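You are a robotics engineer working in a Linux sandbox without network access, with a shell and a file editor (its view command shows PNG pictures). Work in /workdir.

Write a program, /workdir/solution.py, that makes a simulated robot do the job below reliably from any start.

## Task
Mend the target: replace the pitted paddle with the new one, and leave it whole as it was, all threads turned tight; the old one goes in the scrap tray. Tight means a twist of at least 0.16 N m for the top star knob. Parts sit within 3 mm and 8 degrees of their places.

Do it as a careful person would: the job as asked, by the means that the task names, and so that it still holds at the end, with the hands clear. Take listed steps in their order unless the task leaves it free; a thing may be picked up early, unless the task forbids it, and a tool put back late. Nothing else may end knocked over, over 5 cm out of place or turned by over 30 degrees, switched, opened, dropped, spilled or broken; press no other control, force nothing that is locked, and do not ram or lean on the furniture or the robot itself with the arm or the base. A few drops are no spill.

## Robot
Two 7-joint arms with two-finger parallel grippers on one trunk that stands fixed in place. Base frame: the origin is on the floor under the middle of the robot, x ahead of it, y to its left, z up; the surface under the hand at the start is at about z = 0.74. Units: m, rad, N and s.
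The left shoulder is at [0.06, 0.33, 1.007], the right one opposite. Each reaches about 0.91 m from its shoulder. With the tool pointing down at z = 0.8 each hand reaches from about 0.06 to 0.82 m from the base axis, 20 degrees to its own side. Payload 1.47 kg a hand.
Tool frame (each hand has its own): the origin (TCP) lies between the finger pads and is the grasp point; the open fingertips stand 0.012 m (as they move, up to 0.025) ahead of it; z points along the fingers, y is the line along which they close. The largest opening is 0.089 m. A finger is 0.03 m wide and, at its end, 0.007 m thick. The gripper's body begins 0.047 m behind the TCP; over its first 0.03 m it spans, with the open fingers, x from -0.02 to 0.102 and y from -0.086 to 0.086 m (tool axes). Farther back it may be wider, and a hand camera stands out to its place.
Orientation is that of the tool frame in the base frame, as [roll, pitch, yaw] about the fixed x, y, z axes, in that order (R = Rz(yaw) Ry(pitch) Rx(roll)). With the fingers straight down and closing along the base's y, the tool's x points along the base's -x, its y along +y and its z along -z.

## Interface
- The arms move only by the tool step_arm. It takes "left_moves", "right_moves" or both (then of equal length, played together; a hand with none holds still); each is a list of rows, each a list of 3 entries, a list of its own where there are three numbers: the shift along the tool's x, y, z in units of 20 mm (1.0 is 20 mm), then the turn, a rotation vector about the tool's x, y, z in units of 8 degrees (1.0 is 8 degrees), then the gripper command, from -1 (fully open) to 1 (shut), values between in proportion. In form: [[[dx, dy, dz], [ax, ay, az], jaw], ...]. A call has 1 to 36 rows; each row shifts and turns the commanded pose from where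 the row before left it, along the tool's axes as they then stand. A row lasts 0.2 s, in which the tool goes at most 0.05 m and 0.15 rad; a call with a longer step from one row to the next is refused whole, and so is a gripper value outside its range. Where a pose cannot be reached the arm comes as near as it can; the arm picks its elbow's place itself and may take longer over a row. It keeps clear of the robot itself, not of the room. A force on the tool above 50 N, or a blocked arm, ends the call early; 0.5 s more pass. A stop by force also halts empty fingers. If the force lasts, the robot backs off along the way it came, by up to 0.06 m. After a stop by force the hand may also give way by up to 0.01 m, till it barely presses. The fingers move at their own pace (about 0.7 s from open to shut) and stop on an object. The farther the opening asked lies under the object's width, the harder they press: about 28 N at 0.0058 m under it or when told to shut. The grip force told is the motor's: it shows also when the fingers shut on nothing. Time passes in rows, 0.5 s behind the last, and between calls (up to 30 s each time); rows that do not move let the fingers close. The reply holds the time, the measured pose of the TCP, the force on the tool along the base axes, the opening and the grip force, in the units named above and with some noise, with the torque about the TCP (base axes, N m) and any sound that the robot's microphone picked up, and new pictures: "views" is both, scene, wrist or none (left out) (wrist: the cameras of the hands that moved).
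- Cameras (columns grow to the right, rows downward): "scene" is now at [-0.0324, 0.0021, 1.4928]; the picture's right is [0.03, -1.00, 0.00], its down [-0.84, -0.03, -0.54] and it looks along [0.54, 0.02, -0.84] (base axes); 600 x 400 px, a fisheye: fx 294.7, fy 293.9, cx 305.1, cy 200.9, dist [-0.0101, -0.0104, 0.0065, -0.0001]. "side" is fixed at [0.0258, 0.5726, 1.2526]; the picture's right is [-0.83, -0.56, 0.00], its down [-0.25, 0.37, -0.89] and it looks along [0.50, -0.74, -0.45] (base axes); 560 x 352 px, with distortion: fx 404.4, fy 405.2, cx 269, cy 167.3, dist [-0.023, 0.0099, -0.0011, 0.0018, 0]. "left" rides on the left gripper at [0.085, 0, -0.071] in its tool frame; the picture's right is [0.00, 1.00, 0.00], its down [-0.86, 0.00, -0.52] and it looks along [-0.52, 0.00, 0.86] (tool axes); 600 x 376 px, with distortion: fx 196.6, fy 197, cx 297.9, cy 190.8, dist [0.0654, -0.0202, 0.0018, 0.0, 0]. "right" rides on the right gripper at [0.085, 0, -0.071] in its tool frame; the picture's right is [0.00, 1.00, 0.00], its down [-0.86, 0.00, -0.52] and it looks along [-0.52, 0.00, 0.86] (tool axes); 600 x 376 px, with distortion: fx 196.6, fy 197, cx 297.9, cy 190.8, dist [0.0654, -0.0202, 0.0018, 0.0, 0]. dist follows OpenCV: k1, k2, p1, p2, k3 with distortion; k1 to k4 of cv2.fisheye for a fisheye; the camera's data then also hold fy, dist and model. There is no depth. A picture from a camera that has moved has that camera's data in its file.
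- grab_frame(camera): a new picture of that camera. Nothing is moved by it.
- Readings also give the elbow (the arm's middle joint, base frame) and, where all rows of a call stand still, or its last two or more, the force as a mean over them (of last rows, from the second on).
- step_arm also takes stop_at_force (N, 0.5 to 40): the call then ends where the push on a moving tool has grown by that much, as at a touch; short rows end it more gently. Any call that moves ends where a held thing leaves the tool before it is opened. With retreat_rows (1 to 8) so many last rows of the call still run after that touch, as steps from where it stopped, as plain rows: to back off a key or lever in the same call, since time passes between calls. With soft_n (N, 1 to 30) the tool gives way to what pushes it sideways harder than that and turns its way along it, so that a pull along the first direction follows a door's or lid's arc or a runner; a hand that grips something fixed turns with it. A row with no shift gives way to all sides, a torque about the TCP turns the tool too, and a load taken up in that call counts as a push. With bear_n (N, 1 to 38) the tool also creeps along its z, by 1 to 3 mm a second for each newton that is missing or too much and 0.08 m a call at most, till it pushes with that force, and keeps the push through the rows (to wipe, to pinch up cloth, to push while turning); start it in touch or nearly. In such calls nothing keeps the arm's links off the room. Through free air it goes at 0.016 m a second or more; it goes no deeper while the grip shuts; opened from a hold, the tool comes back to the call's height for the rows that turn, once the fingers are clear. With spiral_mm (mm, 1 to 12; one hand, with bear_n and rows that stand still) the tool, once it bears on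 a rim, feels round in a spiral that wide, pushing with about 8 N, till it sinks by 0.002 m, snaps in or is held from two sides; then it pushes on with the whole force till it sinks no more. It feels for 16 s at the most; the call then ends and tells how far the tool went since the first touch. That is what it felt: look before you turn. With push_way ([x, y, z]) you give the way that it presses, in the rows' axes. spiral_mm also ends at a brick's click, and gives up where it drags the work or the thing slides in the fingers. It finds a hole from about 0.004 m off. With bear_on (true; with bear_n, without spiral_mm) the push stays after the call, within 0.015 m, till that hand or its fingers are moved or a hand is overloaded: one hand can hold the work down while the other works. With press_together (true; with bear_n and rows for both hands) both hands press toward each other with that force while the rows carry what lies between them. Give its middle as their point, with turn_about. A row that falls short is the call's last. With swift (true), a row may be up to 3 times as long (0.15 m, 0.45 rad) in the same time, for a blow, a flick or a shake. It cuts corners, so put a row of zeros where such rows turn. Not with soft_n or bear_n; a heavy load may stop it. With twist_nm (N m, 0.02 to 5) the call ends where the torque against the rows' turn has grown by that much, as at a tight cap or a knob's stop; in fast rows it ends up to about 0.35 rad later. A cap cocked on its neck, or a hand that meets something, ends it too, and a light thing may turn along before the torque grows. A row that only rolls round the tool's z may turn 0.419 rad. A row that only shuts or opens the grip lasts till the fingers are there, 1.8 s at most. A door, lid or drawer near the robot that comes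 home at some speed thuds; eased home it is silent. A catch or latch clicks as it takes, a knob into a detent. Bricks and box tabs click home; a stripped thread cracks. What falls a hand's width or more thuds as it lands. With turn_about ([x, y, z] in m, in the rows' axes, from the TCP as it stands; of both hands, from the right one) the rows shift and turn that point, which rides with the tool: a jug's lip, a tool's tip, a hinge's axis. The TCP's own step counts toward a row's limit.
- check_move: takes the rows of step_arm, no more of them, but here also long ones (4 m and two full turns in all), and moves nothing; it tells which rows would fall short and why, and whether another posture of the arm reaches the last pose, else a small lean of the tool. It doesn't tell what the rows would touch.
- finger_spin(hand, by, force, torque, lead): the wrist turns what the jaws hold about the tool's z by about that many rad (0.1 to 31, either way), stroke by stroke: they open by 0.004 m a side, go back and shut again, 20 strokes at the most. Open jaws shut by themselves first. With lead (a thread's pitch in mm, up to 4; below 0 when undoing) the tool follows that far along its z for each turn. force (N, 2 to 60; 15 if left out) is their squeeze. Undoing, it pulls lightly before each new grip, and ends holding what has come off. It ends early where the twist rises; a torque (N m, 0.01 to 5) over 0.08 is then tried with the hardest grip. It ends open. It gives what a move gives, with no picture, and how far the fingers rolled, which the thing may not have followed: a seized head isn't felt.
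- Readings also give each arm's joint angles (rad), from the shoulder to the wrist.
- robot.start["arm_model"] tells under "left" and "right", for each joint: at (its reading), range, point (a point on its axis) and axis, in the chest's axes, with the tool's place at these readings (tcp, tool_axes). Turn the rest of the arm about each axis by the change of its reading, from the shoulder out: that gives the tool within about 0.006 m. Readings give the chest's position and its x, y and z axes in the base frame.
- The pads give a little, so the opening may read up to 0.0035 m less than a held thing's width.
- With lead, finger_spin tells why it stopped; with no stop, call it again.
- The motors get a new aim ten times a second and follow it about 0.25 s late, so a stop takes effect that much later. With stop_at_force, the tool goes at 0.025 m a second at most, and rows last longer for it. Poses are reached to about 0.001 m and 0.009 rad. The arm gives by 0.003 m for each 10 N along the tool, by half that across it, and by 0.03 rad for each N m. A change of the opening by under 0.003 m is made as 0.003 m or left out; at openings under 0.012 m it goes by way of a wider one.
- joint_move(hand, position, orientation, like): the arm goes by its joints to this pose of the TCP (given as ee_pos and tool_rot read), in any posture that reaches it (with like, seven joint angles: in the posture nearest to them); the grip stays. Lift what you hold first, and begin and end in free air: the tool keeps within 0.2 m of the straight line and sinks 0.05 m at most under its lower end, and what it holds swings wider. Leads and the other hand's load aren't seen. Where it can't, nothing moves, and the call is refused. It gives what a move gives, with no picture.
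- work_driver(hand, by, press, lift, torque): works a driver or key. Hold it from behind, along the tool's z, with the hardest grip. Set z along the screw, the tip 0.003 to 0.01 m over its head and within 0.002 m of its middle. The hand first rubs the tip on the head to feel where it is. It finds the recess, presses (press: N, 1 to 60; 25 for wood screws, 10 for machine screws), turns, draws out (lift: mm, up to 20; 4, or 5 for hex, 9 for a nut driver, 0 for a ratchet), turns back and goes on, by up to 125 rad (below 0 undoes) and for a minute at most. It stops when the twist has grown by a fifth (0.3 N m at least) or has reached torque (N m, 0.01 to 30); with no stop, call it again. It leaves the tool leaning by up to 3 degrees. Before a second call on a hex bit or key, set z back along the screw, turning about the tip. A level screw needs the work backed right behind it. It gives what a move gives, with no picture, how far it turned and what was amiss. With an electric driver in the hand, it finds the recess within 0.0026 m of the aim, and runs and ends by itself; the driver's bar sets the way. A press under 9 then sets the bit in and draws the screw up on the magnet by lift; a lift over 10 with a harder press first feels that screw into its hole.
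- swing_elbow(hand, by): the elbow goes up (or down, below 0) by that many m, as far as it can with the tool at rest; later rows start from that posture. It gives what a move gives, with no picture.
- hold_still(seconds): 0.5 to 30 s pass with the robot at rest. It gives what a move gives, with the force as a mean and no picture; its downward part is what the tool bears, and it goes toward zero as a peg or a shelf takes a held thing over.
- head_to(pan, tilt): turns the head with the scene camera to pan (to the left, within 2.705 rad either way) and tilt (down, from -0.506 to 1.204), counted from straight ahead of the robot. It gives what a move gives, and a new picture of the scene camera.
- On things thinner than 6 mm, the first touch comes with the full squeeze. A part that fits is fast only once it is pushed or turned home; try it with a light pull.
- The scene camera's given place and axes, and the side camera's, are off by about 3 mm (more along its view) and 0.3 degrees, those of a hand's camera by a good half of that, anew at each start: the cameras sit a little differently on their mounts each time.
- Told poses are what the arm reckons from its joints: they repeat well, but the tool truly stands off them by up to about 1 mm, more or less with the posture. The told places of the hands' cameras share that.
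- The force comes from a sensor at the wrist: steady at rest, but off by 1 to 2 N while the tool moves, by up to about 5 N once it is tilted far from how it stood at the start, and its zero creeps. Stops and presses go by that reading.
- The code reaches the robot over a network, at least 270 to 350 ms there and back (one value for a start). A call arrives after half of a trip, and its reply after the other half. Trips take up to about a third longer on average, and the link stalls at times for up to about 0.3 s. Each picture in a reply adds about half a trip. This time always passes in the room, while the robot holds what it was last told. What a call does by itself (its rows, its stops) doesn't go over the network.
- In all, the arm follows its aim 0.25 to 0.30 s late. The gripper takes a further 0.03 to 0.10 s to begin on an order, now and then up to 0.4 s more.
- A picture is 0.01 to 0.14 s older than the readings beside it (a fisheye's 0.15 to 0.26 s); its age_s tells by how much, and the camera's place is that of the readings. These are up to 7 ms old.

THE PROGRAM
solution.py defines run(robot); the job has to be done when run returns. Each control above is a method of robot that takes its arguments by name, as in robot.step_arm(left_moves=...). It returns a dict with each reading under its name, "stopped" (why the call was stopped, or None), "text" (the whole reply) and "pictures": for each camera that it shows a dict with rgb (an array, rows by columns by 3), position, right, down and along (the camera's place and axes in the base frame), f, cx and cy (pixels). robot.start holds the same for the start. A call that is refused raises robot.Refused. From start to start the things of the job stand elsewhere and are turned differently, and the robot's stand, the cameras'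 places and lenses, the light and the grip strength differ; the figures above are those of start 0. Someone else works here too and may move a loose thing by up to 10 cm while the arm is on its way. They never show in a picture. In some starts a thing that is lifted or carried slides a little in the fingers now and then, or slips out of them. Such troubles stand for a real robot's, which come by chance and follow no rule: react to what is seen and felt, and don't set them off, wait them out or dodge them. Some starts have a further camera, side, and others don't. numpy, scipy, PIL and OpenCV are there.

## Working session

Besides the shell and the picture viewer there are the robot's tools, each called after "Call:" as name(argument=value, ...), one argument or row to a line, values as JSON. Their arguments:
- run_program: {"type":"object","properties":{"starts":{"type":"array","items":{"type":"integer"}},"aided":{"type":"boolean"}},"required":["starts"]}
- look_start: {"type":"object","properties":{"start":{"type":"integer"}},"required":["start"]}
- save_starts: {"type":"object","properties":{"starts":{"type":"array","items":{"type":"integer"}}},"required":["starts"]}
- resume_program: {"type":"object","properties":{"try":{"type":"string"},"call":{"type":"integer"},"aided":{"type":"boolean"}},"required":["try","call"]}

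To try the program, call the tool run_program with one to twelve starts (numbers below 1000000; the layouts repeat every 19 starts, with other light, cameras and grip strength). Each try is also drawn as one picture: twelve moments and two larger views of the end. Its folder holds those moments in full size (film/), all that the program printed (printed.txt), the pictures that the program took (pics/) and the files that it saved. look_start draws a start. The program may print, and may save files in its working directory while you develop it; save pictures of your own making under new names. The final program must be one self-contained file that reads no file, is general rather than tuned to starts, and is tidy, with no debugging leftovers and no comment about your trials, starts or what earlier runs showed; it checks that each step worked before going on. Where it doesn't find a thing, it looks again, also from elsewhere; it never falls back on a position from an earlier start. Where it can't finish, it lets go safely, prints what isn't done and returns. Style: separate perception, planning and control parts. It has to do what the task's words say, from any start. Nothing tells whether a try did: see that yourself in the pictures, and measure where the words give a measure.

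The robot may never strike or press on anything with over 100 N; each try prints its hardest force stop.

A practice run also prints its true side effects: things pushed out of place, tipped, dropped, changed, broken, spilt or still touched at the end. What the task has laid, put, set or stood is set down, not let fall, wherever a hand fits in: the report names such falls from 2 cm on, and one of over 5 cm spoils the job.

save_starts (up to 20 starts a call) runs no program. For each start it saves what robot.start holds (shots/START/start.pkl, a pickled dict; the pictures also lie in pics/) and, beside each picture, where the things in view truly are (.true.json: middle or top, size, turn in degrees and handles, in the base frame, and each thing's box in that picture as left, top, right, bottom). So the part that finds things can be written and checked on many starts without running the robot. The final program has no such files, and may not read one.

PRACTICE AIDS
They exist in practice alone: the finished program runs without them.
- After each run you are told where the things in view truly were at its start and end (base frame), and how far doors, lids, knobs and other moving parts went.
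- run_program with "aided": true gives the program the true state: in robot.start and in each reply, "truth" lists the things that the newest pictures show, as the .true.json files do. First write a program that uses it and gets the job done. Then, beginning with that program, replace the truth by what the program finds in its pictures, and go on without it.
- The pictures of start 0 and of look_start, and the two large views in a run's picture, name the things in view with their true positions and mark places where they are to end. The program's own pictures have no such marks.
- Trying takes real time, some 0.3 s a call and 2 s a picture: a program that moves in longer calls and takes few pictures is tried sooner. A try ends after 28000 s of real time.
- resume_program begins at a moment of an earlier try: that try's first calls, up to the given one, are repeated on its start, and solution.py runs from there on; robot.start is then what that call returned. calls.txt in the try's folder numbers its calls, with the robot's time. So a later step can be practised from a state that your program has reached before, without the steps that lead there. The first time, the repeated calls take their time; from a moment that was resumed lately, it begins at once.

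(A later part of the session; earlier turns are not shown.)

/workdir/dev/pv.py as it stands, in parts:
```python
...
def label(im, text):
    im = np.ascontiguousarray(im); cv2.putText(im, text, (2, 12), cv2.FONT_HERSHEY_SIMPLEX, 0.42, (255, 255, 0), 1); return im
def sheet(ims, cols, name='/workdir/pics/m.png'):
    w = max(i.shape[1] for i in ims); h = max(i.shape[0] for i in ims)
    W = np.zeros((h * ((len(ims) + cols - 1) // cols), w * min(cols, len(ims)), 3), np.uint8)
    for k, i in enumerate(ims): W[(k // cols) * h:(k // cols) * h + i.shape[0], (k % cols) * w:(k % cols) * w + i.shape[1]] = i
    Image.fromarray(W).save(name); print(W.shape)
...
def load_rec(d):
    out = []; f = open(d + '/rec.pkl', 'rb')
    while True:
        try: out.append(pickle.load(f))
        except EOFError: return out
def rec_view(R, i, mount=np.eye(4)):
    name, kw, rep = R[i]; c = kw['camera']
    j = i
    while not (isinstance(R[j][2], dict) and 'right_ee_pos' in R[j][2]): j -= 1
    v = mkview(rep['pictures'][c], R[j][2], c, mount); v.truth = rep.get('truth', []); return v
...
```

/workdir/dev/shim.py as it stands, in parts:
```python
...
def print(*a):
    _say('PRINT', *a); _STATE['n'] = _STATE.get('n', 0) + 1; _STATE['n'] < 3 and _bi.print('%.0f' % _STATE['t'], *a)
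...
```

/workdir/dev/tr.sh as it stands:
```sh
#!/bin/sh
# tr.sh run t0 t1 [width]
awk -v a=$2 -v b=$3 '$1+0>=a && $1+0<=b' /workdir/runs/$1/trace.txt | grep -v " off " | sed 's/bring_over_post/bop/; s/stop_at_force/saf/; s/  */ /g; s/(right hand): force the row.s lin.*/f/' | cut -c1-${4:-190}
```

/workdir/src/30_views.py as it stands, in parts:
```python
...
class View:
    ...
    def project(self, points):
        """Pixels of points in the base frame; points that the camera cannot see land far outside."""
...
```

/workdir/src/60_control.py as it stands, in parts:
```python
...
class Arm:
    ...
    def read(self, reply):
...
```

```bash
cd /workdir && dev/tr.sh 040_start7 33 77 210 | grep -v "   off" | head -14; echo; dev/tr.sh 040_start12 34 64 230
```

```text
 33.5 #15 circle_stand.view_from.travel r 13 [ 0.3723 -0.079 0.9849] F [-0.1, -0.1, 0.1] Tz 0.0 w 0.0887 
 33.5 calibrate True [ 0.5126 0.2104 1.7047 -0.094 0.0715 0.0282] 
 33.5 refine tray 4 0.88 at [0.385 0.138 0.74 ] err [ 0.2 -2. 0.2] yaw 89.7/-90 tilt 0.0/0
 33.5 refine tray 4 0.50 at [0.401 0.152 0.74 ] err [16.1 12.3 0. ] yaw 0.1/-90 tilt 0.0/0
 33.5 refine tray 4 0.50 at [0.401 0.152 0.74 ] err [16.2 12.4 0. ] yaw 180.0/-90 tilt 0.0/0
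 33.5 refine tray 4 0.19 at [0.394 0.143 0.74 ] err [ 8.9 3.3 -0. ] yaw 114.5/-90 tilt 0.0/0
 33.5 refine tray 4 0.40 at [0.381 0.152 0.74 ] err [-4.2 12.3 0.2] yaw 179.6/-90 tilt 0.0/0
 33.5 refine new paddle 4 0.96 at [ 0.269 -0.201 0.754] err [ 0.5 -0.3 0.1] yaw -99.9/-100 tilt 7.1/7
 33.5 refine new paddle 4 0.55 at [ 0.247 -0.333 0.755] err [ -8.6 -53.6 0.2] yaw 80.4/-100 tilt 6.8/7
 33.5 refine new paddle 4 0.62 at [ 0.264 -0.199 0.75 ] err [-0.5 1.8 -1.6] yaw -94.2/-100 tilt 12.3/7
 33.5 refine new paddle 4 0.38 at [ 0.258 -0.336 0.754] err [ -3.5 -55.6 -0.5] yaw 89.6/-100 tilt 9.2/7
 33.5 refine new paddle 4 0.49 at [ 0.282 -0.196 0.766] err [6.8 5.3 5.1] yaw -109.0/-100 tilt 2.4/7
 33.5 refine new paddle 4 0.17 at [ 0.225 -0.333 0.752] err [-26.5 -54.1 -10. ] yaw 75.7/-100 tilt 86.3/7
 33.5 refine new paddle 4 0.59 at [ 0.273 -0.184 0.754] err [ 3.5 16.2 -1.3] yaw -100.0/-100 tilt 5.5/7

 34.2 #15 circle_stand.view_from.travel r 13 [ 0.5321 -0.1052 0.9852] F [-0.2, -0.1, 0.0] Tz -0.01 w 0.0887 
 34.2 calibrate True [ 0.7632 0.5666 1.819 -0.0564 0.1199 0.0531] 
 34.2 refine tray 4 0.85 at [0.535 0.136 0.74 ] err [ 0.1 -3.5 0.2] yaw 90.0/-90 tilt 0.0/0
 34.2 refine tray 4 0.57 at [0.55 0.151 0.74 ] err [15.2 11.2 0.1] yaw 0.1/-90 tilt 0.0/0
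 34.2 refine tray 4 0.58 at [0.55 0.151 0.74 ] err [15.3 11.2 0.1] yaw -179.9/-90 tilt 0.0/0
 34.2 refine tray 4 0.15 at [0.552 0.138 0.74 ] err [17. -1.7 0. ] yaw 115.8/-90 tilt 0.0/0
 34.2 refine tray 4 0.52 at [0.527 0.151 0.74 ] err [-8.3 11.1 0.2] yaw -180.0/-90 tilt 0.0/0
 34.2 refine new paddle 4 0.75 at [ 0.463 -0.277 0.77 ] err [-0.1 -1.3 1.8] yaw -104.5/-105 tilt 7.0/7
 34.2 refine new paddle 4 0.50 at [ 0.431 -0.407 0.762] err [-12.8 -53.5 -1.5] yaw 77.1/-105 tilt 13.5/7
 34.2 refine new paddle 4 0.49 at [ 0.424 -0.405 0.762] err [-16.1 -52.4 -1.5] yaw 70.5/-105 tilt 13.5/7
 34.2 refine new paddle 4 0.62 at [ 0.46 -0.277 0.764] err [-1.5 -0.9 -0.9] yaw -101.9/-105 tilt 12.1/7
 34.2 refine new paddle 4 0.33 at [ 0.465 -0.414 0.75 ] err [ 0.7 -62.7 -7.5] yaw 106.8/-105 tilt 22.3/7
 34.2 refine new paddle 4 0.02 at [ 0.703 -0.015 0.76 ] err [289.3 295.1 -5.1] yaw -7.2/-105 tilt 11.9/7
 34.2 refine new paddle 4 0.29 at [ 0.467 -0.25 0.754] err [ 4.6 26.4 -11. ] yaw -103.9/-105 tilt 14.3/7
 34.2 refine new paddle 4 0.06 at [ 0.47 -0.254 0.751] err [ 9.1 21. -21.9] yaw -100.7/-105 tilt 86.1/7
 34.2 refine new paddle 4 0.52 at [ 0.463 -0.272 0.762] err [ 0.9 4.5 -0.6] yaw -103.6/-105 tilt 14.5/7
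 34.2 refine new paddle 4 0.16 at [ 0.467 -0.266 0.755] err [ 3.1 9.6 -16.4] yaw -105.7/-105 tilt 89.1/7
 34.2 refine new paddle 4 0.75 at [ 0.463 -0.277 0.769] err [-0.2 -1.3 1.5] yaw -104.4/-105 tilt 7.8/7
 34.2 refine new paddle 4 0.29 at [ 0.461 -0.276 0.765] err [-0.5 -1. -8. ] yaw -102.4/-105 tilt 87.4/7
 34.2 refine new paddle 4 0.75 at [ 0.463 -0.278 0.769] err [-0.2 -1.4 1.4] yaw -104.4/-105 tilt 8.0/7
 34.2 refine new paddle 4 0.28 at [ 0.46 -0.279 0.764] err [ -1.4 -3.6 -10.9] yaw -101.7/-105 tilt 86.1/7
 34.2 refine new paddle 4 0.37 at [ 0.457 -0.304 0.756] err [ -8.6 -25.6 -3.8] yaw -108.8/-105 tilt 19.0/7
 34.2 refine new paddle 4 0.23 at [ 0.451 -0.298 0.76 ] err [ -6. -23.5 -10.1] yaw -96.0/-105 tilt 93.3/7
 34.2 refine new paddle 4 0.09 at [ 0.448 -0.334 0.771] err [ 5.4 20.2 1.6] yaw 75.6/-105 tilt 4.8/7
 34.2 refine new paddle 4 0.03 at [ 0.443 -0.336 0.772] err [ 6.8 14.9 -8. ] yaw 65.6/-105 tilt 86.9/7
 34.2 refine new paddle 4 0.25 at [ 0.444 -0.348 0.768] err [2.7 5.8 1.7] yaw 73.6/-105 tilt 11.2/7
 34.2 refine new paddle 4 0.01 at [ 0.446 -0.345 0.764] err [ -1.2 9.6 -17.2] yaw 81.1/-105 tilt 93.7/7
 34.2 refine new paddle 4 0.46 at [ 0.441 -0.371 0.761] err [ -4.8 -15.8 -10.9] yaw 80.1/-105 tilt 9.6/7
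 34.2 refine new paddle 4 0.07 at [ 0.443 -0.36 0.765] err [ -2.7 -5.7 -15.9] yaw 78.7/-105 tilt 86.1/7
 34.2 refine new paddle 4 0.39 at [ 0.437 -0.378 0.759] err [ -6.8 -23.6 -10.1] yaw 76.4/-105 tilt 7.7/7
 34.2 refine new paddle 4 0.09 at [ 0.431 -0.378 0.756] err [-10.4 -23.7 -17.1] yaw 73.6/-105 tilt 89.7/7
 34.2 refine new paddle 4 0.45 at [ 0.432 -0.394 0.753] err [-11.3 -42.7 -5.9] yaw 75.6/-105 tilt 21.2/7
 34.2 refine new paddle 4 0.14 at [ 0.43 -0.396 0.752] err [-12.7 -42.1 -19.1] yaw 74.5/-105 tilt 89.1/7
 34.2 refine block 4 0.80 at [ 0.51 -0.312 0.74 ] err [ 0.4 -1.2 0. ] yaw 90.0/-90 tilt 0.0/0
 34.2 refine block 4 0.11 at [ 0.523 -0.319 0.74 ] err [13.2 -7.9 0. ] yaw 118.0/-90 tilt 0.0/0
 34.2 refine block 4 0.16 at [ 0.511 -0.315 0.74 ] err [ 0.9 -3.7 0. ] yaw 63.9/-90 tilt 0.0/0
 34.2 refine block 4 0.12 at [ 0.455 -0.616 0.74 ] err [ -55.1 -304.5 0. ] yaw 150.2/-90 tilt 0.0/0
 34.2 refine block 4 0.08 at [ 0.531 -0.325 0.74 ] err [ 20.6 -13.8 0. ] yaw 150.7/-90 tilt 0.0/0
 34.2 refine block 4 0.23 at [ 0.684 -0.715 0.74 ] err [ 174.3 -404.3 0. ] yaw 41.8/-90 tilt 0.0/0
 34.2 refine block 4 0.87 at [ 0.51 -0.312 0.74 ] err [ 0.4 -1.2 -0. ] yaw -90.0/-90 tilt 0.0/0
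 34.2 ===== find the target and the new paddle True
 34.2 KNOCK 14
 52.4 #17 _knock.go_above.travel r 32 [ 0.5961 -0.1619 0.9842] F [0.6, 0.6, -0.4] Tz 0.04 w 0.07 right hand out of reach, approached as far as the arm can: row 26 (row 26: the arm is stretched; short by 0.005 m and 0.122 rad)
 52.4 PRINT Trying to knock: the right arm did not get where it was sent
 59.1 #18 recover.unwind.feel r 29 {'saf': 6} [ 0.5264 -0.2111 1.1002] F [0.3, 0.6, -0.4] Tz 0.04 w 0.07 
 63.0 #19 recover.unwind.reposture r 0 [ 0.3199 -0.3602 1.0998] F [-0.2, 0.4, 0.0] Tz 0.0 w 0.07 
 63.0 KNOCK 14
```

```bash
cd /workdir && dev/tr.sh 040_start2 374 460 200 | awk '!/refine/ || $5>0.6' | head -40; echo; dev/tr.sh 040_start4 439 600 200 | awk '!/refine/ || $5>0.55' | head -90
```

```text
 374.0 #149 start_knob._so2.grip r 1 [ 0.463 -0.0731 0.9354] F [0.0, 0.5, 0.1] Tz -0.02 w 0.0504 heard: thud
 374.0 LEFT ON TIP 2
 374.0 PRINT Trying to screw the knob on tight: test: left on the tip
 375.0 #150 abandon.let_go.grip r 1 [ 0.4629 -0.0732 0.9353] F [0.1, 0.4, 0.3] Tz -0.01 w 0.0504 
 376.1 #151 recover.grip r 1 [ 0.4629 -0.0732 0.9353] F [0.0, 0.4, 0.3] Tz -0.01 w 0.0504 
 378.9 #152 rise.<genexpr>.feel r 10 {'saf': 6} [ 0.463 -0.0731 0.9856] F [0.1, 0.7, 0.0] Tz -0.02 w 0.0504 
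 380.2 #153 look_near.view_from.travel r 2 [ 0.4758 -0.1417 0.9854] F [-0.1, -0.1, 0.0] Tz 0.0 w 0.0504 
 382.3 #155 look_near.view_from.travel r 4 [ 0.4454 -0.0048 0.9848] F [0.1, 0.0, 0.1] Tz 0.0 w 0.0504 
 382.3 refine knob 2 0.89 at [0.433 0.035 0.753] err [ 0.7 0.7 -1.1] yaw -41.5/138 tilt 175.5/180
 382.3 refine knob 2 0.88 at [0.433 0.035 0.753] err [ 0.7 0.7 -1.1] yaw 17.9/138 tilt 176.4/180
 382.3 refine knob 2 0.79 at [0.433 0.038 0.747] err [ 1.1 4.3 -7. ] yaw -92.5/138 tilt 60.6/180
 382.3 refine knob 2 0.73 at [0.436 0.035 0.747] err [ 3.5 1.1 -7.2] yaw -98.8/138 tilt 55.7/180
 382.3 refine knob 2 0.63 at [0.431 0.031 0.75 ] err [-0.7 -2.9 -4.2] yaw -109.0/138 tilt 91.1/180
 382.3 refine knob 2 0.89 at [0.433 0.035 0.753] err [ 0.8 0.8 -1.2] yaw 138.4/138 tilt 175.7/180
 382.3 refine knob 2 0.63 at [0.434 0.031 0.755] err [ 1.6 -3. 1.1] yaw -155.2/138 tilt 57.4/180
 382.3 refine knob 2 0.70 at [0.436 0.035 0.746] err [ 3.7 0.5 -8.2] yaw -155.8/138 tilt 49.9/180
 382.3 refine knob 2 0.78 at [0.435 0.037 0.745] err [ 3.5 3.2 -9.2] yaw -91.0/138 tilt 53.3/180
 382.3 refine knob 2 0.82 at [0.434 0.038 0.746] err [ 2.3 4.4 -8.4] yaw -92.0/138 tilt 59.6/180
 382.3 refine knob 2 0.78 at [0.432 0.038 0.747] err [ 0.3 4.3 -6.6] yaw -104.6/138 tilt 61.0/180
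 382.3 refine knob 2 0.72 at [0.43 0.037 0.747] err [-2.2 2.9 -6.9] yaw -14.6/138 tilt 57.5/180
 382.3 refine knob 2 0.73 at [0.429 0.036 0.745] err [-2.6 2.4 -8.5] yaw -25.9/138 tilt 51.2/180
 382.3 refine knob 2 0.62 at [0.431 0.032 0.749] err [-0.7 -1.6 -4.7] yaw 99.0/138 tilt 90.1/180
 382.3 refine knob 2 0.67 at [0.431 0.031 0.746] err [-1.1 -2.6 -7.8] yaw -99.4/138 tilt 104.0/180
 382.3 refine knob 2 0.62 at [0.432 0.032 0.746] err [-0. -2.2 -8.2] yaw -112.3/138 tilt 102.2/180
 382.3 refine knob 2 0.63 at [0.434 0.034 0.747] err [ 1.5 0. -6.7] yaw -61.1/138 tilt 89.4/180
 382.3 refine knob 2 0.68 at [0.433 0.036 0.751] err [ 1.2 2.3 -2.7] yaw -93.6/138 tilt 78.2/180
 382.3 refine knob 2 0.67 at [0.432 0.035 0.753] err [-0.4 1.5 -1.1] yaw -127.8/138 tilt 80.6/180
 382.3 refine knob 2 0.64 at [0.429 0.032 0.753] err [-2.8 -1.6 -1. ] yaw 24.0/138 tilt 83.5/180
 382.3 PRINT Trying to screw the knob on tight: there is no room to grip the knob
 413.0 #157 survey.view_from.travel r 9 [ 0.3188 -0.3599 1.0993] F [0.0, 0.1, 0.4] Tz 0.0 w 0.0504 
 416.3 #159 survey.view_from.travel r 9 [0.3294 0.0002 1.0995] F [-0.2, 0.0, -0.1] Tz 0.0 w 0.0504 
 422.1 #161 survey.view_from.travel r 22 [ 0.5403 -0.0603 1.1002] F [-0.2, 0.4, 0.2] Tz 0.01 w 0.0504 
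 425.2 #163 survey.view_from.travel r 9 [ 0.5495 -0.4199 1.0997] F [0.1, 0.0, 0.4] Tz 0.0 w 0.0504 
 433.5 #165 look_near.view_from.travel r 27 [ 0.2338 -0.195 0.9847] F [0.3, 0.0, 0.2] Tz 0.0 w 0.0504 
 435.6 #167 look_near.view_from.travel r 3 [ 0.2196 -0.0938 0.9844] F [0.0, -0.2, 0.5] Tz 0.0 w 0.0504 
 441.6 #169 look_near.view_from.travel r 3 [ 0.2318 -0.1939 0.9842] F [0.0, -0.3, 0.1] Tz 0.0 w 0.0504 
 443.7 #171 look_near.view_from.travel r 3 [ 0.2196 -0.0911 0.9845] F [0.1, -0.2, 0.1] Tz 0.0 w 0.0504 
 451.7 #173 look_near.view_from.travel r 6 [ 0.4579 -0.0307 0.9847] F [-0.1, 0.3, 0.0] Tz 0.0 w 0.0504 
 453.9 #175 look_near.view_from.travel r 4 [0.3996 0.0959 0.9845] F [0.0, -0.1, 0.6] Tz 0.01 w 0.0504 
 453.9 refine knob 2 0.73 at [0.429 0.035 0.746] err [-2.8 0.6 -7.9] yaw 64.8/138 tilt 8.0/180

 439.7 #168 start_knob._so2.grip r 1 [ 0.4051 -0.1768 0.9337] F [0.3, -0.1, -0.4] Tz 0.01 w 0.0504 heard: thud, thud
 439.7 LEFT ON TIP 2
 439.7 PRINT Trying to screw the knob on tight: test: left on the tip
 440.8 #169 abandon.let_go.grip r 1 [ 0.4051 -0.1768 0.9338] F [0.2, -0.1, -0.5] Tz 0.01 w 0.0504 
 441.9 #170 recover.grip r 1 [ 0.4051 -0.1768 0.9338] F [0.1, 0.0, -0.4] Tz 0.01 w 0.0504 
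 445.8 #171 rise.<genexpr>.feel r 11 {'saf': 6} [ 0.4052 -0.1769 0.9845] F [0.3, -0.1, -0.3] Tz 0.01 w 0.0504 
 447.1 #172 look_near.view_from.travel r 2 [ 0.4078 -0.2474 0.9838] F [0.5, 0.0, 0.0] Tz 0.0 w 0.0504 
 449.4 #174 look_near.view_from.travel r 4 [ 0.398 -0.1076 0.9841] F [0.7, -0.4, 0.6] Tz 0.01 w 0.0504 
 449.4 refine knob 2 0.58 at [ 0.372 -0.049 0.757] err [-81.2 213.5 2.8] yaw 92.1/-81 tilt 60.5/61
 458.9 #176 survey.view_from.travel r 7 [ 0.321 -0.3601 1.1003] F [0.5, -0.2, -0.2] Tz 0.0 w 0.0504 
 463.0 #178 survey.view_from.travel r 9 [ 0.3309 -0.0012 1.1001] F [0.2, -0.5, -0.5] Tz 0.01 w 0.0504 
 469.6 #180 survey.view_from.travel r 22 [ 0.5404 -0.0605 1.0988] F [0.3, -0.2, -0.2] Tz 0.01 w 0.0504 
 472.9 #182 survey.view_from.travel r 9 [ 0.55 -0.4203 1.0992] F [0.4, -0.2, 0.0] Tz 0.01 w 0.0504 
 481.5 #184 look_near.view_from.travel r 27 [ 0.2299 -0.1919 0.9846] F [0.6, 0.1, -0.1] Tz 0.01 w 0.0504 
 483.7 #186 look_near.view_from.travel r 3 [ 0.2195 -0.0893 0.9849] F [0.3, 0.0, 0.3] Tz 0.01 w 0.0504 
 490.4 #188 look_near.view_from.travel r 3 [ 0.2299 -0.1918 0.9844] F [0.3, -0.5, -0.2] Tz 0.01 w 0.0504 
 493.3 #190 look_near.view_from.travel r 3 [ 0.2199 -0.0892 0.9846] F [0.9, 0.0, -0.5] Tz 0.01 w 0.0504 
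 502.5 #192 look_near.view_from.travel r 12 [ 0.6748 -0.3763 0.9843] F [0.4, 0.0, -0.3] Tz 0.01 w 0.0504 
 504.8 #194 look_near.view_from.travel r 4 [ 0.7144 -0.2434 0.9843] F [0.7, 0.0, -0.3] Tz 0.01 w 0.0504 
 504.8 refine knob 2 0.66 at [ 0.699 -0.12 0.751] err [245.8 142.5 -3. ] yaw -83.4/-81 tilt 100.5/61
 504.8 refine knob 2 0.67 at [ 0.7 -0.117 0.747] err [246.9 145.9 -7. ] yaw -70.0/-81 tilt 100.9/61
 504.8 refine knob 2 0.65 at [ 0.699 -0.12 0.75 ] err [245.9 142.6 -3.7] yaw -83.5/-81 tilt 100.4/61
 504.8 grasp knob back -0.034 cost 0.0 open 0.052 [-0.0237 0.0089 0.0077] yaw -7 room 0.0034
 516.6 #196 close_on.go_above.travel r 3 [ 0.6841 -0.1168 0.9842] F [0.4, -0.3, -0.3] Tz 0.0 w 0.0504 
 516.6 refine knob 1 0.70 at [ 0.702 -0.118 0.748] err [249. 145.3 -6.5] yaw -90.0/-81 tilt 102.2/61
 516.6 grasp knob back -0.034 cost 0.0 open 0.052 [-0.0123 0.0218 0.0073] yaw -7 room 0.0034
 519.6 #198 close_on.hover.move r 6 [ 0.6596 -0.1139 0.8216] F [0.4, -0.7, -0.4] Tz 0.06 w 0.0504 
 519.6 PRINT Trying to screw the knob on tight: the knob is not where it was
 522.0 #200 recover.grip r 1 [ 0.6598 -0.1139 0.8219] F [0.3, -1.1, -0.6] Tz 0.08 w 0.0504 
 529.5 #201 rise.<genexpr>.feel r 33 {'saf': 6} [ 0.6602 -0.1135 0.9846] F [0.1, -0.7, -0.9] Tz 0.07 w 0.0504 
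 532.5 #202 survey.view_from.travel r 10 [ 0.32 -0.3609 1.099 ] F [0.4, -0.3, -0.4] Tz 0.0 w 0.0504 
 535.8 #204 survey.view_from.travel r 9 [ 0.3303 -0.0002 1.1002] F [1.0, -0.3, -0.1] Tz 0.0 w 0.0504 
 542.4 #206 survey.view_from.travel r 22 [ 0.5403 -0.0607 1.0999] F [0.2, -0.1, -0.4] Tz 0.0 w 0.0504 
 545.8 #208 survey.view_from.travel r 9 [ 0.5498 -0.4206 1.0997] F [0.2, -0.1, 0.0] Tz 0.0 w 0.0504 
 554.2 #210 look_near.view_from.travel r 27 [ 0.2298 -0.1908 0.985 ] F [0.7, -0.3, -0.5] Tz 0.01 w 0.0504 
 557.1 #212 look_near.view_from.travel r 3 [ 0.2196 -0.0906 0.9854] F [0.2, -0.4, -0.2] Tz 0.01 w 0.0504 
 564.1 #214 look_near.view_from.travel r 3 [ 0.2307 -0.1905 0.9848] F [0.6, 0.1, -0.2] Tz 0.01 w 0.0504 
 566.5 #216 look_near.view_from.travel r 3 [ 0.2204 -0.0896 0.9849] F [0.4, -0.3, -0.3] Tz 0.01 w 0.0504 
 574.6 #218 look_near.view_from.travel r 12 [ 0.6714 -0.3785 0.9845] F [0.3, -0.5, -0.3] Tz 0.0 w 0.0504 
 577.8 #220 look_near.view_from.travel r 4 [ 0.715 -0.2475 0.9857] F [0.5, -0.2, -0.2] Tz 0.01 w 0.0504 
 577.8 refine knob 2 0.66 at [ 0.698 -0.125 0.754] err [245. 137.6 0. ] yaw 3.2/-81 tilt 100.4/61
 577.8 refine knob 2 0.61 at [ 0.685 -0.113 0.758] err [232.2 150.2 4.2] yaw 63.7/-81 tilt 81.6/61
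 577.8 refine knob 2 0.65 at [ 0.698 -0.127 0.756] err [244.6 136.1 1.5] yaw 8.0/-81 tilt 100.4/61
 577.8 grasp knob back -0.029 cost 1.5 open 0.043 [-0.0184 -0.0005 0.0092] yaw -6 room 0.0023
 588.7 #222 close_on.go_above.travel r 3 [ 0.6857 -0.1244 0.9848] F [0.3, 0.0, -0.2] Tz 0.01 w 0.0423 
 588.7 refine knob 1 0.76 at [ 0.699 -0.125 0.754] err [245.7 137.6 0.3] yaw 1.6/-81 tilt 101.7/61
 588.7 grasp knob back -0.030 cost 1.5 open 0.043 [-0.0183 -0.0006 0.0089] yaw -7 room 0.0023
 592.3 #224 close_on.hover.move r 6 [ 0.6568 -0.1212 0.8224] F [0.5, -0.9, -0.7] Tz 0.08 w 0.0423 
 592.3 PRINT Trying to screw the knob on tight: the knob is not where it was
 594.6 #226 recover.grip r 1 [ 0.6568 -0.1213 0.8223] F [0.5, -0.9, -0.6] Tz 0.08 w 0.0423 
```

```bash
cd /workdir && cat > /tmp/a.py <<'E'
exec(open('/workdir/dev/pv.py').read())
ims=[]
for d,calls in (('040_start2',(154,156)),('040_start4',(173,175,177,179))):
    R=load_rec('/workdir/runs/'+d)
    for c in calls:
        v=rec_view(R,c); im=np.ascontiguousarray(np.clip(v.rgb,0,255).astype(np.uint8))
        for t in v.truth:
            if 'knob' in t['name']:
                p=v.project(np.array(t['centre'])); cv2.circle(im,(int(p[0]),int(p[1])),22,(0,255,0),1); print(d,c,t)
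        ims.append(label(im,d+' %d'%c))
sheet(ims,2)
E
python3 /tmp/a.py
```

```text
040_start2 154 {'name': 'top star knob', 'centre': [0.432, 0.034, 0.754], 'size': [0.034, 0.034, 0.028], 'yaw': 138.0, 'tilt': 180, 'foot_top_z': [0.74, 0.768]}
040_start2 156 {'name': 'top star knob', 'centre': [0.432, 0.034, 0.754], 'size': [0.034, 0.034, 0.028], 'yaw': 138.0, 'tilt': 180, 'foot_top_z': [0.74, 0.768]}
040_start4 173 {'name': 'top star knob', 'centre': [0.453, -0.263, 0.754], 'size': [0.034, 0.034, 0.028], 'yaw': -81.0, 'tilt': 61, 'foot_top_z': [0.729, 0.779]}
040_start4 175 {'name': 'top star knob', 'centre': [0.453, -0.263, 0.754], 'size': [0.034, 0.034, 0.028], 'yaw': -81.0, 'tilt': 61, 'foot_top_z': [0.729, 0.779]}
040_start4 177 {'name': 'top star knob', 'centre': [0.453, -0.263, 0.754], 'size': [0.034, 0.034, 0.028], 'yaw': -81.0, 'tilt': 61, 'foot_top_z': [0.729, 0.779]}
040_start4 179 {'name': 'top star knob', 'centre': [0.453, -0.263, 0.754], 'size': [0.034, 0.034, 0.028], 'yaw': -81.0, 'tilt': 61, 'foot_top_z': [0.729, 0.779]}
(1128, 1200, 3)
```

View /workdir/pics/m.png

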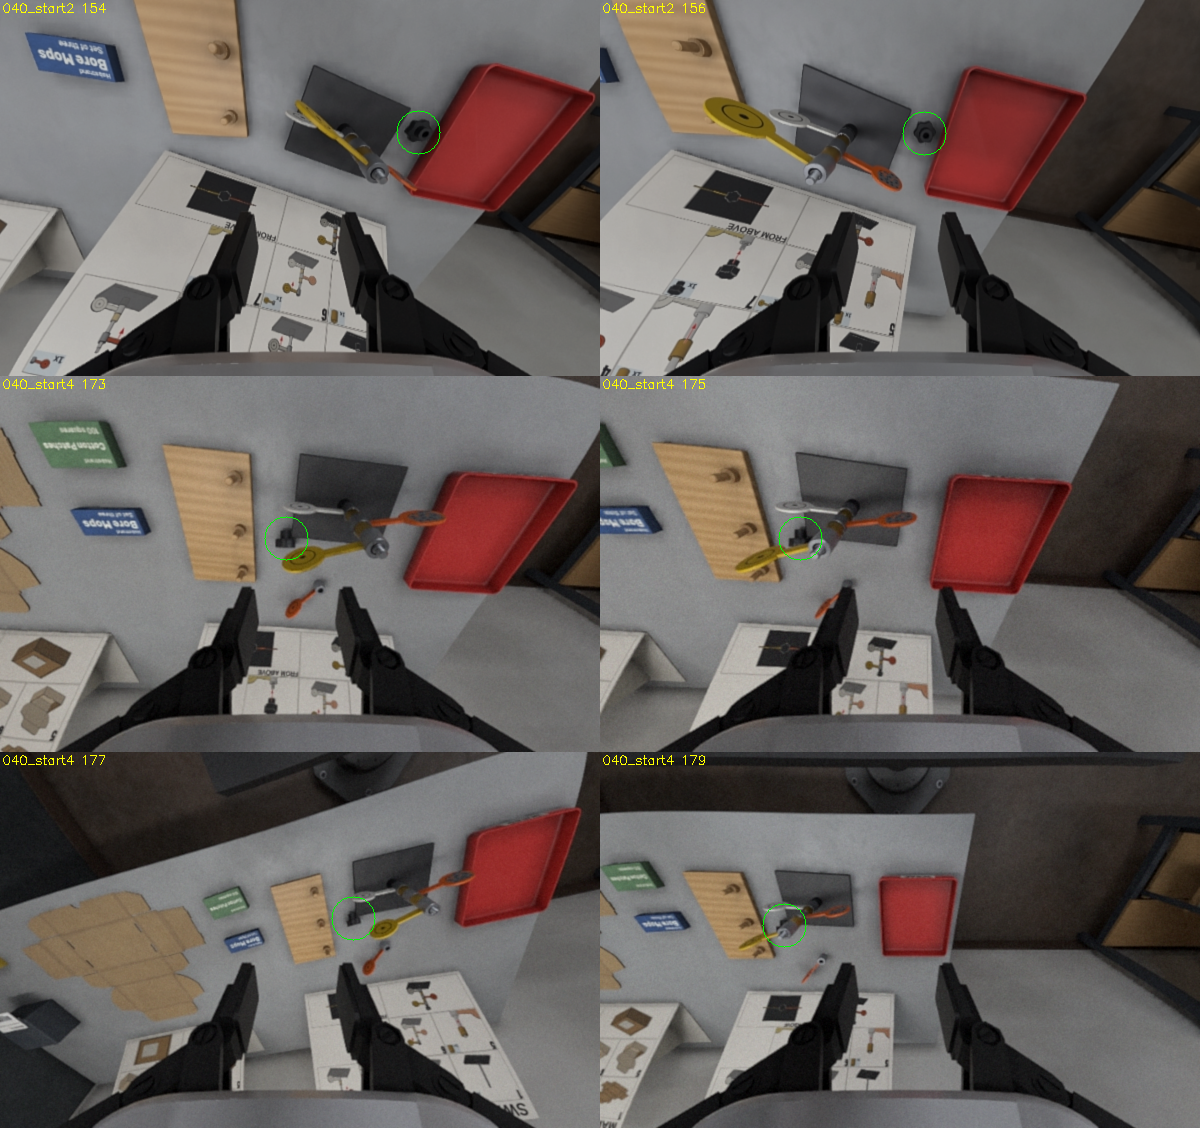

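```bash
cd /workdir && sed -n 75,140p src/40_search.py; cat dev/extra_drop.py; dev/tr.sh 040_start5 374 860 200 | awk '!/refine/ || $5>0.75' | grep -v "view_from" | awk '!/refine/ || !s[$1]++' | head -90
```

```text
        for score, pose in sorted(found, key=lambda entry: -entry[0]):
            gaps = np.array([gap(pose, other) for other in poses]).reshape(-1, 2)
            crowded = np.sum(gaps[:, 0] < border * self.cell) >= count - 2
            if score > 0.1 and len(poses) < count and not crowded and not np.all(gaps < (0.02, 25), 1).any():
                poses.append(pose)
        return poses

    @staticmethod
    def probes(mark, rest):
        """Tint, place and weight of points within a mark, which count for it, and beside it, which count against."""
        spacing = mark.shape.radius / 8
        within = np.vstack([p.middle + 0.9 * (p.skin(spacing) - p.middle) for p in mark.shape.prisms])
        within = carry(rest @ mark.pose, within)
        ring = (0.004 + 0.9 * spacing) * np.array([turn(Z, a)[:3, 0] for a in range(0, 360, 45)])
        beside = (within[:, None] + ring).reshape(-1, 3)
        apart, _ = KDTree(within[:, :2]).query(beside[:, :2])
        beside = beside[apart > 0.85 * np.linalg.norm(ring[0])]
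        probes = []
        for points, weight in ((within, 1.0), (beside, -0.7)):
            points = points[np.random.default_rng(0).permutation(len(points))[:max(50, int(1200 * mark.shape.radius))]]
            points[:, 2] = np.round(points[:, 2] / 0.005) * 0.005
            probes += [(mark.shape.tints[0], point, weight / len(points)) for point in points]
        return probes


class Clutter(Plan):
    """The low things without a model that stand round a place: where no view shows the table behind."""

    HEIGHT, shape = 0.02, None

    def __init__(self, views, known, middle):
        super().__init__(views, known, [(value - 0.1, value + 0.1) for value in middle[:2]], 0.001)
        images = [np.dstack([view.likeness("table") * clear, clear]) for view, clear in zip(views, self.clear)]
        covered = True
        for share in (0.1, 0.75):
            points = self.at(TABLE + share * self.HEIGHT)
            seen = np.max([sample(image, view.project(points)) for view, image in zip(views, images)], 0)
            covered &= (seen[..., 0] < 0.3) & (seen[..., 1] > 0.5)
        covered = ndimage.binary_opening(covered, iterations=3)
        self.room = -self.depth(ndimage.binary_fill_holes(ndimage.binary_closing(covered, np.ones((9, 9)))))

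    def distance(self, points):
        return np.maximum(self.room[self.cells(points)], points[:, 2] - TABLE - self.HEIGHT)


class Backdrop:
    """The large things without a model that stand behind the work; they are taken to rise steeply from their feet."""

    SLOPE, LEAST, shape = 1.4, 0.04, None

    def __init__(self, plan, covered):
        self.plan = plan
        self.heights = TABLE + self.SLOPE * (plan.depth(plan.depth(covered) > self.LEAST) + self.LEAST)

    def height(self, points):
        return self.heights[self.plan.cells(points)]

    def distance(self, points):
        return (points[:, 2] - self.height(points)) / np.hypot(1, self.SLOPE)
def _drop(job, name, height, lean=0):
    job.pick(name)
    pose = choose_spot(job.scene, name, job.grip, job.grasp.opening, job.right.yaw)
    tool = shift(z=height) @ pose @ turn(Y, lean) @ inv(job.grip)
    job.go_above(tool); job.right.move(tool); job.let_go(); job.right.follow([job.right.aim] * 5); job.go_above(job.right.aim); job.view()
    _say('DROP', name, height, [(t['centre'], t['yaw'], t['tilt']) for t in _STATE['truth'] if t['name'] == _NAMES[name] and t['centre'][2] < 0.79], pose[:3, 3])
    job.mislaid.add(name)
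_steps = Job.steps
def _st(self):
    s = _steps(self); k = int(abs(self.robot.start['right_ee_pos'][0]) * 1e4) % 3
    return s[:1] + [('drop knob', lambda: _drop(self, 'knob', (0.03, 0.06, 0.1)[k], 8)), s[2], ('drop sleeve', lambda: _drop(self, 'upper sleeve', (0.06, 0.1, 0.03)[k], 15))] + s[4:]
Job.steps = _st
 374.2 #150 start_knob._so2.grip r 1 [ 0.6287 -0.0677 0.9349] F [-0.1, 0.4, 0.1] Tz -0.01 w 0.0506 heard: thud
 374.2 LEFT ON TIP 2
 374.2 PRINT Trying to screw the knob on tight: test: left on the tip
 375.2 #151 abandon.let_go.grip r 1 [ 0.6287 -0.0677 0.9349] F [-0.1, 0.3, 0.3] Tz 0.0 w 0.0506 
 376.3 #152 recover.grip r 1 [ 0.6287 -0.0677 0.9349] F [-0.1, 0.4, 0.0] Tz -0.01 w 0.0506 
 379.1 #153 rise.<genexpr>.feel r 10 {'saf': 6} [ 0.6292 -0.0678 0.9844] F [-0.4, 0.5, -0.2] Tz -0.02 w 0.0506 
 382.8 grasp knob back -0.008 cost 10.3 open 0.034 MAKESHIFT lean 30 [-0.0159 -0.0184 -0.0159] yaw -85 room 0.0019
 404.4 #158 close_on.go_above.travel r 11 [ 0.6807 -0.1052 0.9843] F [0.1, 0.5, -0.4] Tz 0.0 w 0.0346 
 404.4 refine stand 1 0.94 at [ 0.62 -0.069 0.74 ] err [-0.9 0.6 0.4] yaw -97.7/-98 tilt 0.0/0
 404.4 grasp knob back -0.009 cost 10.1 open 0.034 MAKESHIFT lean 30 [-0.0159 -0.0183 -0.0161] yaw -84 room 0.0019
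 413.6 #160 hover.go_above.travel r 4 [ 0.713 -0.1248 0.9851] F [-0.1, -0.1, -0.5] Tz -0.01 w 0.0346 
 415.8 #161 close_on.hover.move r 6 [ 0.7132 -0.1246 0.8223] F [-0.5, 0.1, -0.7] Tz -0.03 w 0.0346 
 415.8 refine knob 2 0.94 at [ 0.707 -0.071 0.755] err [-0.7 0. 1.2] yaw 141.8/-39 tilt 178.7/180
 415.8 grasp knob clutter -0.0040 back -0.011 cost 10.6 open 0.038 MAKESHIFT lean 30 [-0.0176 -0.0161 -0.0156] yaw -83 room 0.0027
 432.9 #163 close_on.hover.grip r 1 [ 0.7133 -0.1246 0.8227] F [-0.3, 0.2, -0.2] Tz -0.01 w 0.0371 
 434.1 #164 close_on.hover.move r 1 [ 0.7135 -0.1137 0.806 ] F [-0.1, 0.5, -0.6] Tz 0.01 w 0.0371 
 436.4 #165 close_on.reach_for.feel r 8 {'saf': 4} [ 0.712 -0.1007 0.7816] F [-0.4, 0.1, -0.6] Tz -0.01 w 0.0371 STOP 8 f
 436.4 PRINT Trying to screw the knob on tight: the fingers did not get hold of the knob
 437.5 #166 recover.grip r 1 [ 0.7119 -0.1006 0.7833] F [-0.4, 0.1, -0.1] Tz -0.04 w 0.0371 
 445.6 #167 rise.<genexpr>.feel r 36 {'saf': 6} [ 0.7119 -0.1011 0.9612] F [-0.3, 0.1, -0.6] Tz -0.02 w 0.0371 
 447.4 #168 rise.<genexpr>.feel r 5 {'saf': 6} [ 0.7118 -0.1015 0.9855] F [-0.5, 0.4, -0.9] Tz -0.02 w 0.0371 
 474.3 refine knob 2 1.00 at [ 0.707 -0.071 0.754] err [-0.9 0. 0.2] yaw -98.2/-39 tilt 178.5/180
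 474.3 grasp knob back -0.010 cost 11.0 open 0.039 MAKESHIFT lean 30 [-0.0143 -0.0126 -0.0158] yaw -85 room 0.0021
 496.3 #181 close_on.go_above.travel r 11 [ 0.6791 -0.1025 0.986 ] F [0.1, -0.1, -0.4] Tz 0.01 w 0.0403 
 496.3 refine stand 1 0.96 at [ 0.62 -0.069 0.74 ] err [-0.9 0.8 0.5] yaw -97.8/-98 tilt 0.0/0
 496.3 grasp knob back -0.012 cost 10.7 open 0.039 MAKESHIFT lean 30 [-0.0143 -0.0126 -0.0158] yaw -84 room 0.0021
 505.8 #183 hover.go_above.travel r 4 [ 0.7136 -0.1198 0.9863] F [-0.3, 0.1, -0.1] Tz -0.02 w 0.0403 
 508.1 #184 close_on.hover.move r 6 [ 0.7129 -0.1194 0.8239] F [-0.4, 0.2, -0.8] Tz -0.02 w 0.0403 
 508.1 refine knob 2 0.96 at [ 0.707 -0.071 0.755] err [-0.8 0.2 1.3] yaw 141.5/-39 tilt 177.4/180
 508.1 grasp knob clutter 0.0014 back -0.012 cost 10.7 open 0.041 MAKESHIFT lean 30 [-0.0141 -0.013 -0.0146] yaw -84 room 0.0014
 524.1 #186 close_on.hover.move r 1 [ 0.7121 -0.1091 0.8068] F [-0.2, -0.1, -0.7] Tz -0.02 w 0.0403 
 526.8 #187 close_on.reach_for.feel r 9 {'saf': 4} [ 0.7103 -0.0924 0.7775] F [-0.2, 0.0, -0.8] Tz -0.01 w 0.0403 STOP 9 f
 526.8 PRINT Trying to screw the knob on tight: the fingers did not get hold of the knob
 527.8 #188 recover.grip r 1 [ 0.7104 -0.0924 0.7778] F [0.2, 0.1, -0.4] Tz 0.01 w 0.0403 
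 535.9 #189 rise.<genexpr>.feel r 36 {'saf': 6} [ 0.7101 -0.0925 0.9557] F [-0.3, 0.0, -0.7] Tz -0.02 w 0.0403 
 537.9 #190 rise.<genexpr>.feel r 6 {'saf': 6} [ 0.7106 -0.0933 0.9851] F [0.2, 0.1, -0.6] Tz 0.01 w 0.0403 
 563.2 refine knob 2 0.99 at [ 0.707 -0.071 0.754] err [-1. 0. 0.1] yaw 22.1/-39 tilt 178.1/180
 563.2 grasp knob back -0.012 cost 14.4 open 0.039 MAKESHIFT lean 30 [-0.0145 -0.0126 -0.016 ] yaw -84 room 0.0021
 583.9 #203 close_on.go_above.travel r 11 [ 0.6792 -0.1013 0.9851] F [0.1, -0.1, -0.5] Tz 0.01 w 0.0403 
 583.9 refine stand 1 0.95 at [ 0.62 -0.069 0.74 ] err [-1. 0.8 0.5] yaw -97.7/-98 tilt 0.0/0
 583.9 grasp knob back -0.012 cost 14.2 open 0.039 MAKESHIFT lean 30 [-0.0144 -0.0126 -0.016 ] yaw -84 room 0.0021
 592.8 #205 hover.go_above.travel r 4 [ 0.7133 -0.1191 0.9853] F [0.0, 0.6, -0.9] Tz -0.01 w 0.0403 
 594.9 #206 close_on.hover.move r 6 [ 0.7142 -0.119 0.8233] F [0.0, 0.1, 0.0] Tz -0.01 w 0.0403 
 594.9 refine knob 2 0.97 at [ 0.707 -0.071 0.755] err [-0.5 0.3 0.9] yaw 141.3/-39 tilt 177.0/180
 594.9 grasp knob clutter 0.0120 back -0.012 cost 14.9 open 0.041 MAKESHIFT lean 30 [-0.0137 -0.0135 -0.0146] yaw -83 room 0.0014
 611.2 #208 close_on.hover.move r 1 [ 0.7123 -0.1089 0.8056] F [-0.2, 0.3, -1.0] Tz -0.01 w 0.0403 
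 614.3 #209 close_on.reach_for.feel r 9 {'saf': 4} [ 0.7093 -0.0892 0.7708] F [-0.9, -0.1, -0.6] Tz -0.03 w 0.04 STOP 9 f
 615.5 #210 close_on.reach_for.grip r 1 [ 0.7095 -0.0892 0.7713] F [0.1, 0.0, -0.2] Tz -0.01 w 0.0326 
 617.2 #211 rise.<genexpr>.feel r 4 {'saf': 5} [ 0.71 -0.0894 0.7911] F [-0.1, 0.0, -1.1] Tz -0.01 w 0.0326 
 619.4 #212 lift.go_above.travel r 7 [ 0.7093 -0.0899 0.9854] F [0.0, 0.0, -1.1] Tz 0.01 w 0.0326 
 622.1 #213 park.go_above.travel r 5 [ 0.4932 -0.0805 0.9848] F [0.0, 0.3, -0.5] Tz 0.0 w 0.0326 
 622.1 refine stand 1 0.94 at [ 0.62 -0.069 0.74 ] err [-0.5 0.8 0.5] yaw -97.8/-98 tilt 0.0/0
 622.1 grip_on knob belief 0.89 change [-0.3 0.8 1.9 -0.1 1.7 -0. ] share 0.93 at [ 0.493 -0.073 0.96 ] err [-0.4 1. -0.8] yaw 139.2/-41 tilt 148.9/150
 624.9 #215 set_down.go_above.travel r 1 [ 0.4909 -0.0796 0.9848] F [0.4, -0.2, -0.4] Tz 0.01 w 0.0326 
 626.9 #216 set_down.lower.move r 5 [ 0.4908 -0.0794 0.8395] F [0.4, 0.2, -0.4] Tz 0.0 w 0.0326 
 629.7 #217 set_down.lower.feel r 10 {'saf': 3} [ 0.4909 -0.0796 0.7923] F [0.3, -0.2, -0.5] Tz 0.0 w 0.0326 
 631.7 #218 set_down.lower.feel r 10 {'saf': 2} [ 0.4912 -0.0792 0.7845] F [0.4, 0.1, 0.2] Tz 0.0 w 0.0326 STOP 6 f
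 632.9 #219 leave.let_go.grip r 1 [ 0.4912 -0.0792 0.7845] F [0.2, 0.2, -0.2] Tz -0.01 w 0.0416 
 634.4 #220 lower.leave.move r 3 [ 0.4913 -0.0779 0.8354] F [0.2, 0.0, -0.6] Tz 0.0 w 0.0416 
 634.4 refine knob 1 0.83 at [ 0.491 -0.064 0.757] err [-0.3 5.5 2.8] yaw 137.7/-45 tilt 144.1/180
 637.1 #222 leave.go_above.travel r 6 [ 0.4912 -0.078 0.9854] F [0.4, 0.0, -0.4] Tz -0.01 w 0.0416 
 637.1 PRINT Trying to screw the knob on tight: the knob lay awkwardly and has to be picked up anew
 642.7 refine knob 2 1.00 at [ 0.49 -0.069 0.754] err [-0.6 0.6 -0. ] yaw -46.2/-45 tilt 177.0/180
 642.7 grasp knob back 0.176 cost 0.1 open 0.048 [-0.0058 0.0041 -0.0164] yaw -16 room 0.0030
 654.4 #227 close_on.go_above.travel r 4 [ 0.484 -0.0682 0.985 ] F [0.2, 0.5, -0.2] Tz 0.0 w 0.0486 
 654.4 refine stand 1 0.98 at [ 0.62 -0.07 0.74] err [-0.7 0.4 0.4] yaw -97.7/-98 tilt 0.0/0
 654.4 grasp knob back 0.176 cost 0.0 open 0.048 [-0.0061 0.0041 -0.0163] yaw -15 room 0.0030
 657.2 #229 close_on.hover.move r 6 [ 0.4552 -0.0594 0.8229] F [0.0, 0.8, 0.1] Tz -0.06 w 0.0486 
 657.2 refine knob 2 0.93 at [ 0.491 -0.07 0.753] err [-0.5 0.5 -1.1] yaw -104.4/-45 tilt 179.4/180
 657.2 grasp knob clutter 1.0000 back 0.176 cost 0.0 open 0.048 [ 0.0057 -0.0032 -0.0177] yaw -15 room 0.0030
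 665.9 #231 close_on.hover.move r 1 [ 0.4644 -0.063 0.8057] F [-0.1, 0.7, 0.2] Tz -0.05 w 0.0486 
 668.5 #232 close_on.reach_for.feel r 9 {'saf': 4} [ 0.4848 -0.0673 0.7707] F [0.0, 0.7, 0.3] Tz -0.06 w 0.0486 
 670.0 #233 close_on.reach_for.grip r 1 [ 0.4846 -0.0674 0.7708] F [0.1, 0.8, 0.4] Tz -0.06 w 0.0339 
 671.6 #234 rise.<genexpr>.feel r 4 {'saf': 5} [ 0.4845 -0.0681 0.7907] F [-0.1, 1.1, -0.2] Tz -0.08 w 0.0339 
 673.9 #235 lift.go_above.travel r 7 [ 0.4842 -0.068 0.9849] F [0.2, 0.8, -0.1] Tz -0.06 w 0.0339 
 678.6 #236 park.go_above.travel r 19 [ 0.6602 -0.2318 0.9851] F [0.0, 0.7, -1.1] Tz -0.02 w 0.0339 
 678.6 refine stand 1 0.99 at [ 0.62 -0.068 0.74 ] err [-1.1 1.6 0.5] yaw -97.8/-98 tilt 0.0/0
 678.6 grip_on knob belief 0.95 change [ 0.3 0.5 0.3 0. -2.6 -0.4] share 0.98 at [ 0.659 -0.216 0.975] err [-0.8 1.3 -0.4] yaw 21.0/-163 tilt 102.5/100
 680.7 #238 set_down.go_above.travel r 1 [ 0.6597 -0.2333 0.9855] F [0.0, 0.4, -1.0] Tz -0.01 w 0.0339 
 682.5 #239 set_down.lower.move r 5 [ 0.66 -0.233 0.823] F [-0.1, 0.4, -0.7] Tz -0.03 w 0.0339 
 685.4 #240 set_down.lower.feel r 10 {'saf': 3} [ 0.6594 -0.2331 0.7753] F [0.0, 0.4, -0.8] Tz -0.02 w 0.0339 
 687.4 #241 set_down.lower.feel r 10 {'saf': 2} [ 0.6595 -0.2333 0.768 ] F [0.3, 0.5, -0.4] Tz 0.0 w 0.0339 STOP 6 f
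 688.6 #242 leave.let_go.grip r 1 [ 0.6594 -0.2333 0.768 ] F [0.0, 0.2, -1.0] Tz 0.0 w 0.0486 
 690.1 #243 lower.leave.move r 3 [ 0.6593 -0.2723 0.7981] F [0.0, 0.4, -0.6] Tz -0.01 w 0.0486 
 690.1 refine knob 1 0.98 at [ 0.663 -0.217 0.756] err [-1. 1.3 0.4] yaw 4.6/180 tilt 95.4/90
 692.9 #245 leave.go_above.travel r 7 [ 0.659 -0.2728 0.9851] F [0.1, 0.1, -0.7] Tz 0.0 w 0.0486 
 692.9 PRINT Trying to screw the knob on tight: the knob lay awkwardly and has to be picked up anew
 700.2 refine knob 2 0.84 at [ 0.662 -0.217 0.758] err [-1.7 1.3 1.6] yaw 158.6/180 tilt 66.1/90
 700.2 grasp knob back 0.023 cost 6.2 open 0.052 [-0.0072 0.0064 -0.0001] yaw -90 room 0.0036
 713.8 #250 close_on.go_above.travel r 10 [ 0.6626 -0.2173 0.9848] F [0.2, 0.5, -0.3] Tz 0.0 w 0.0515 
```

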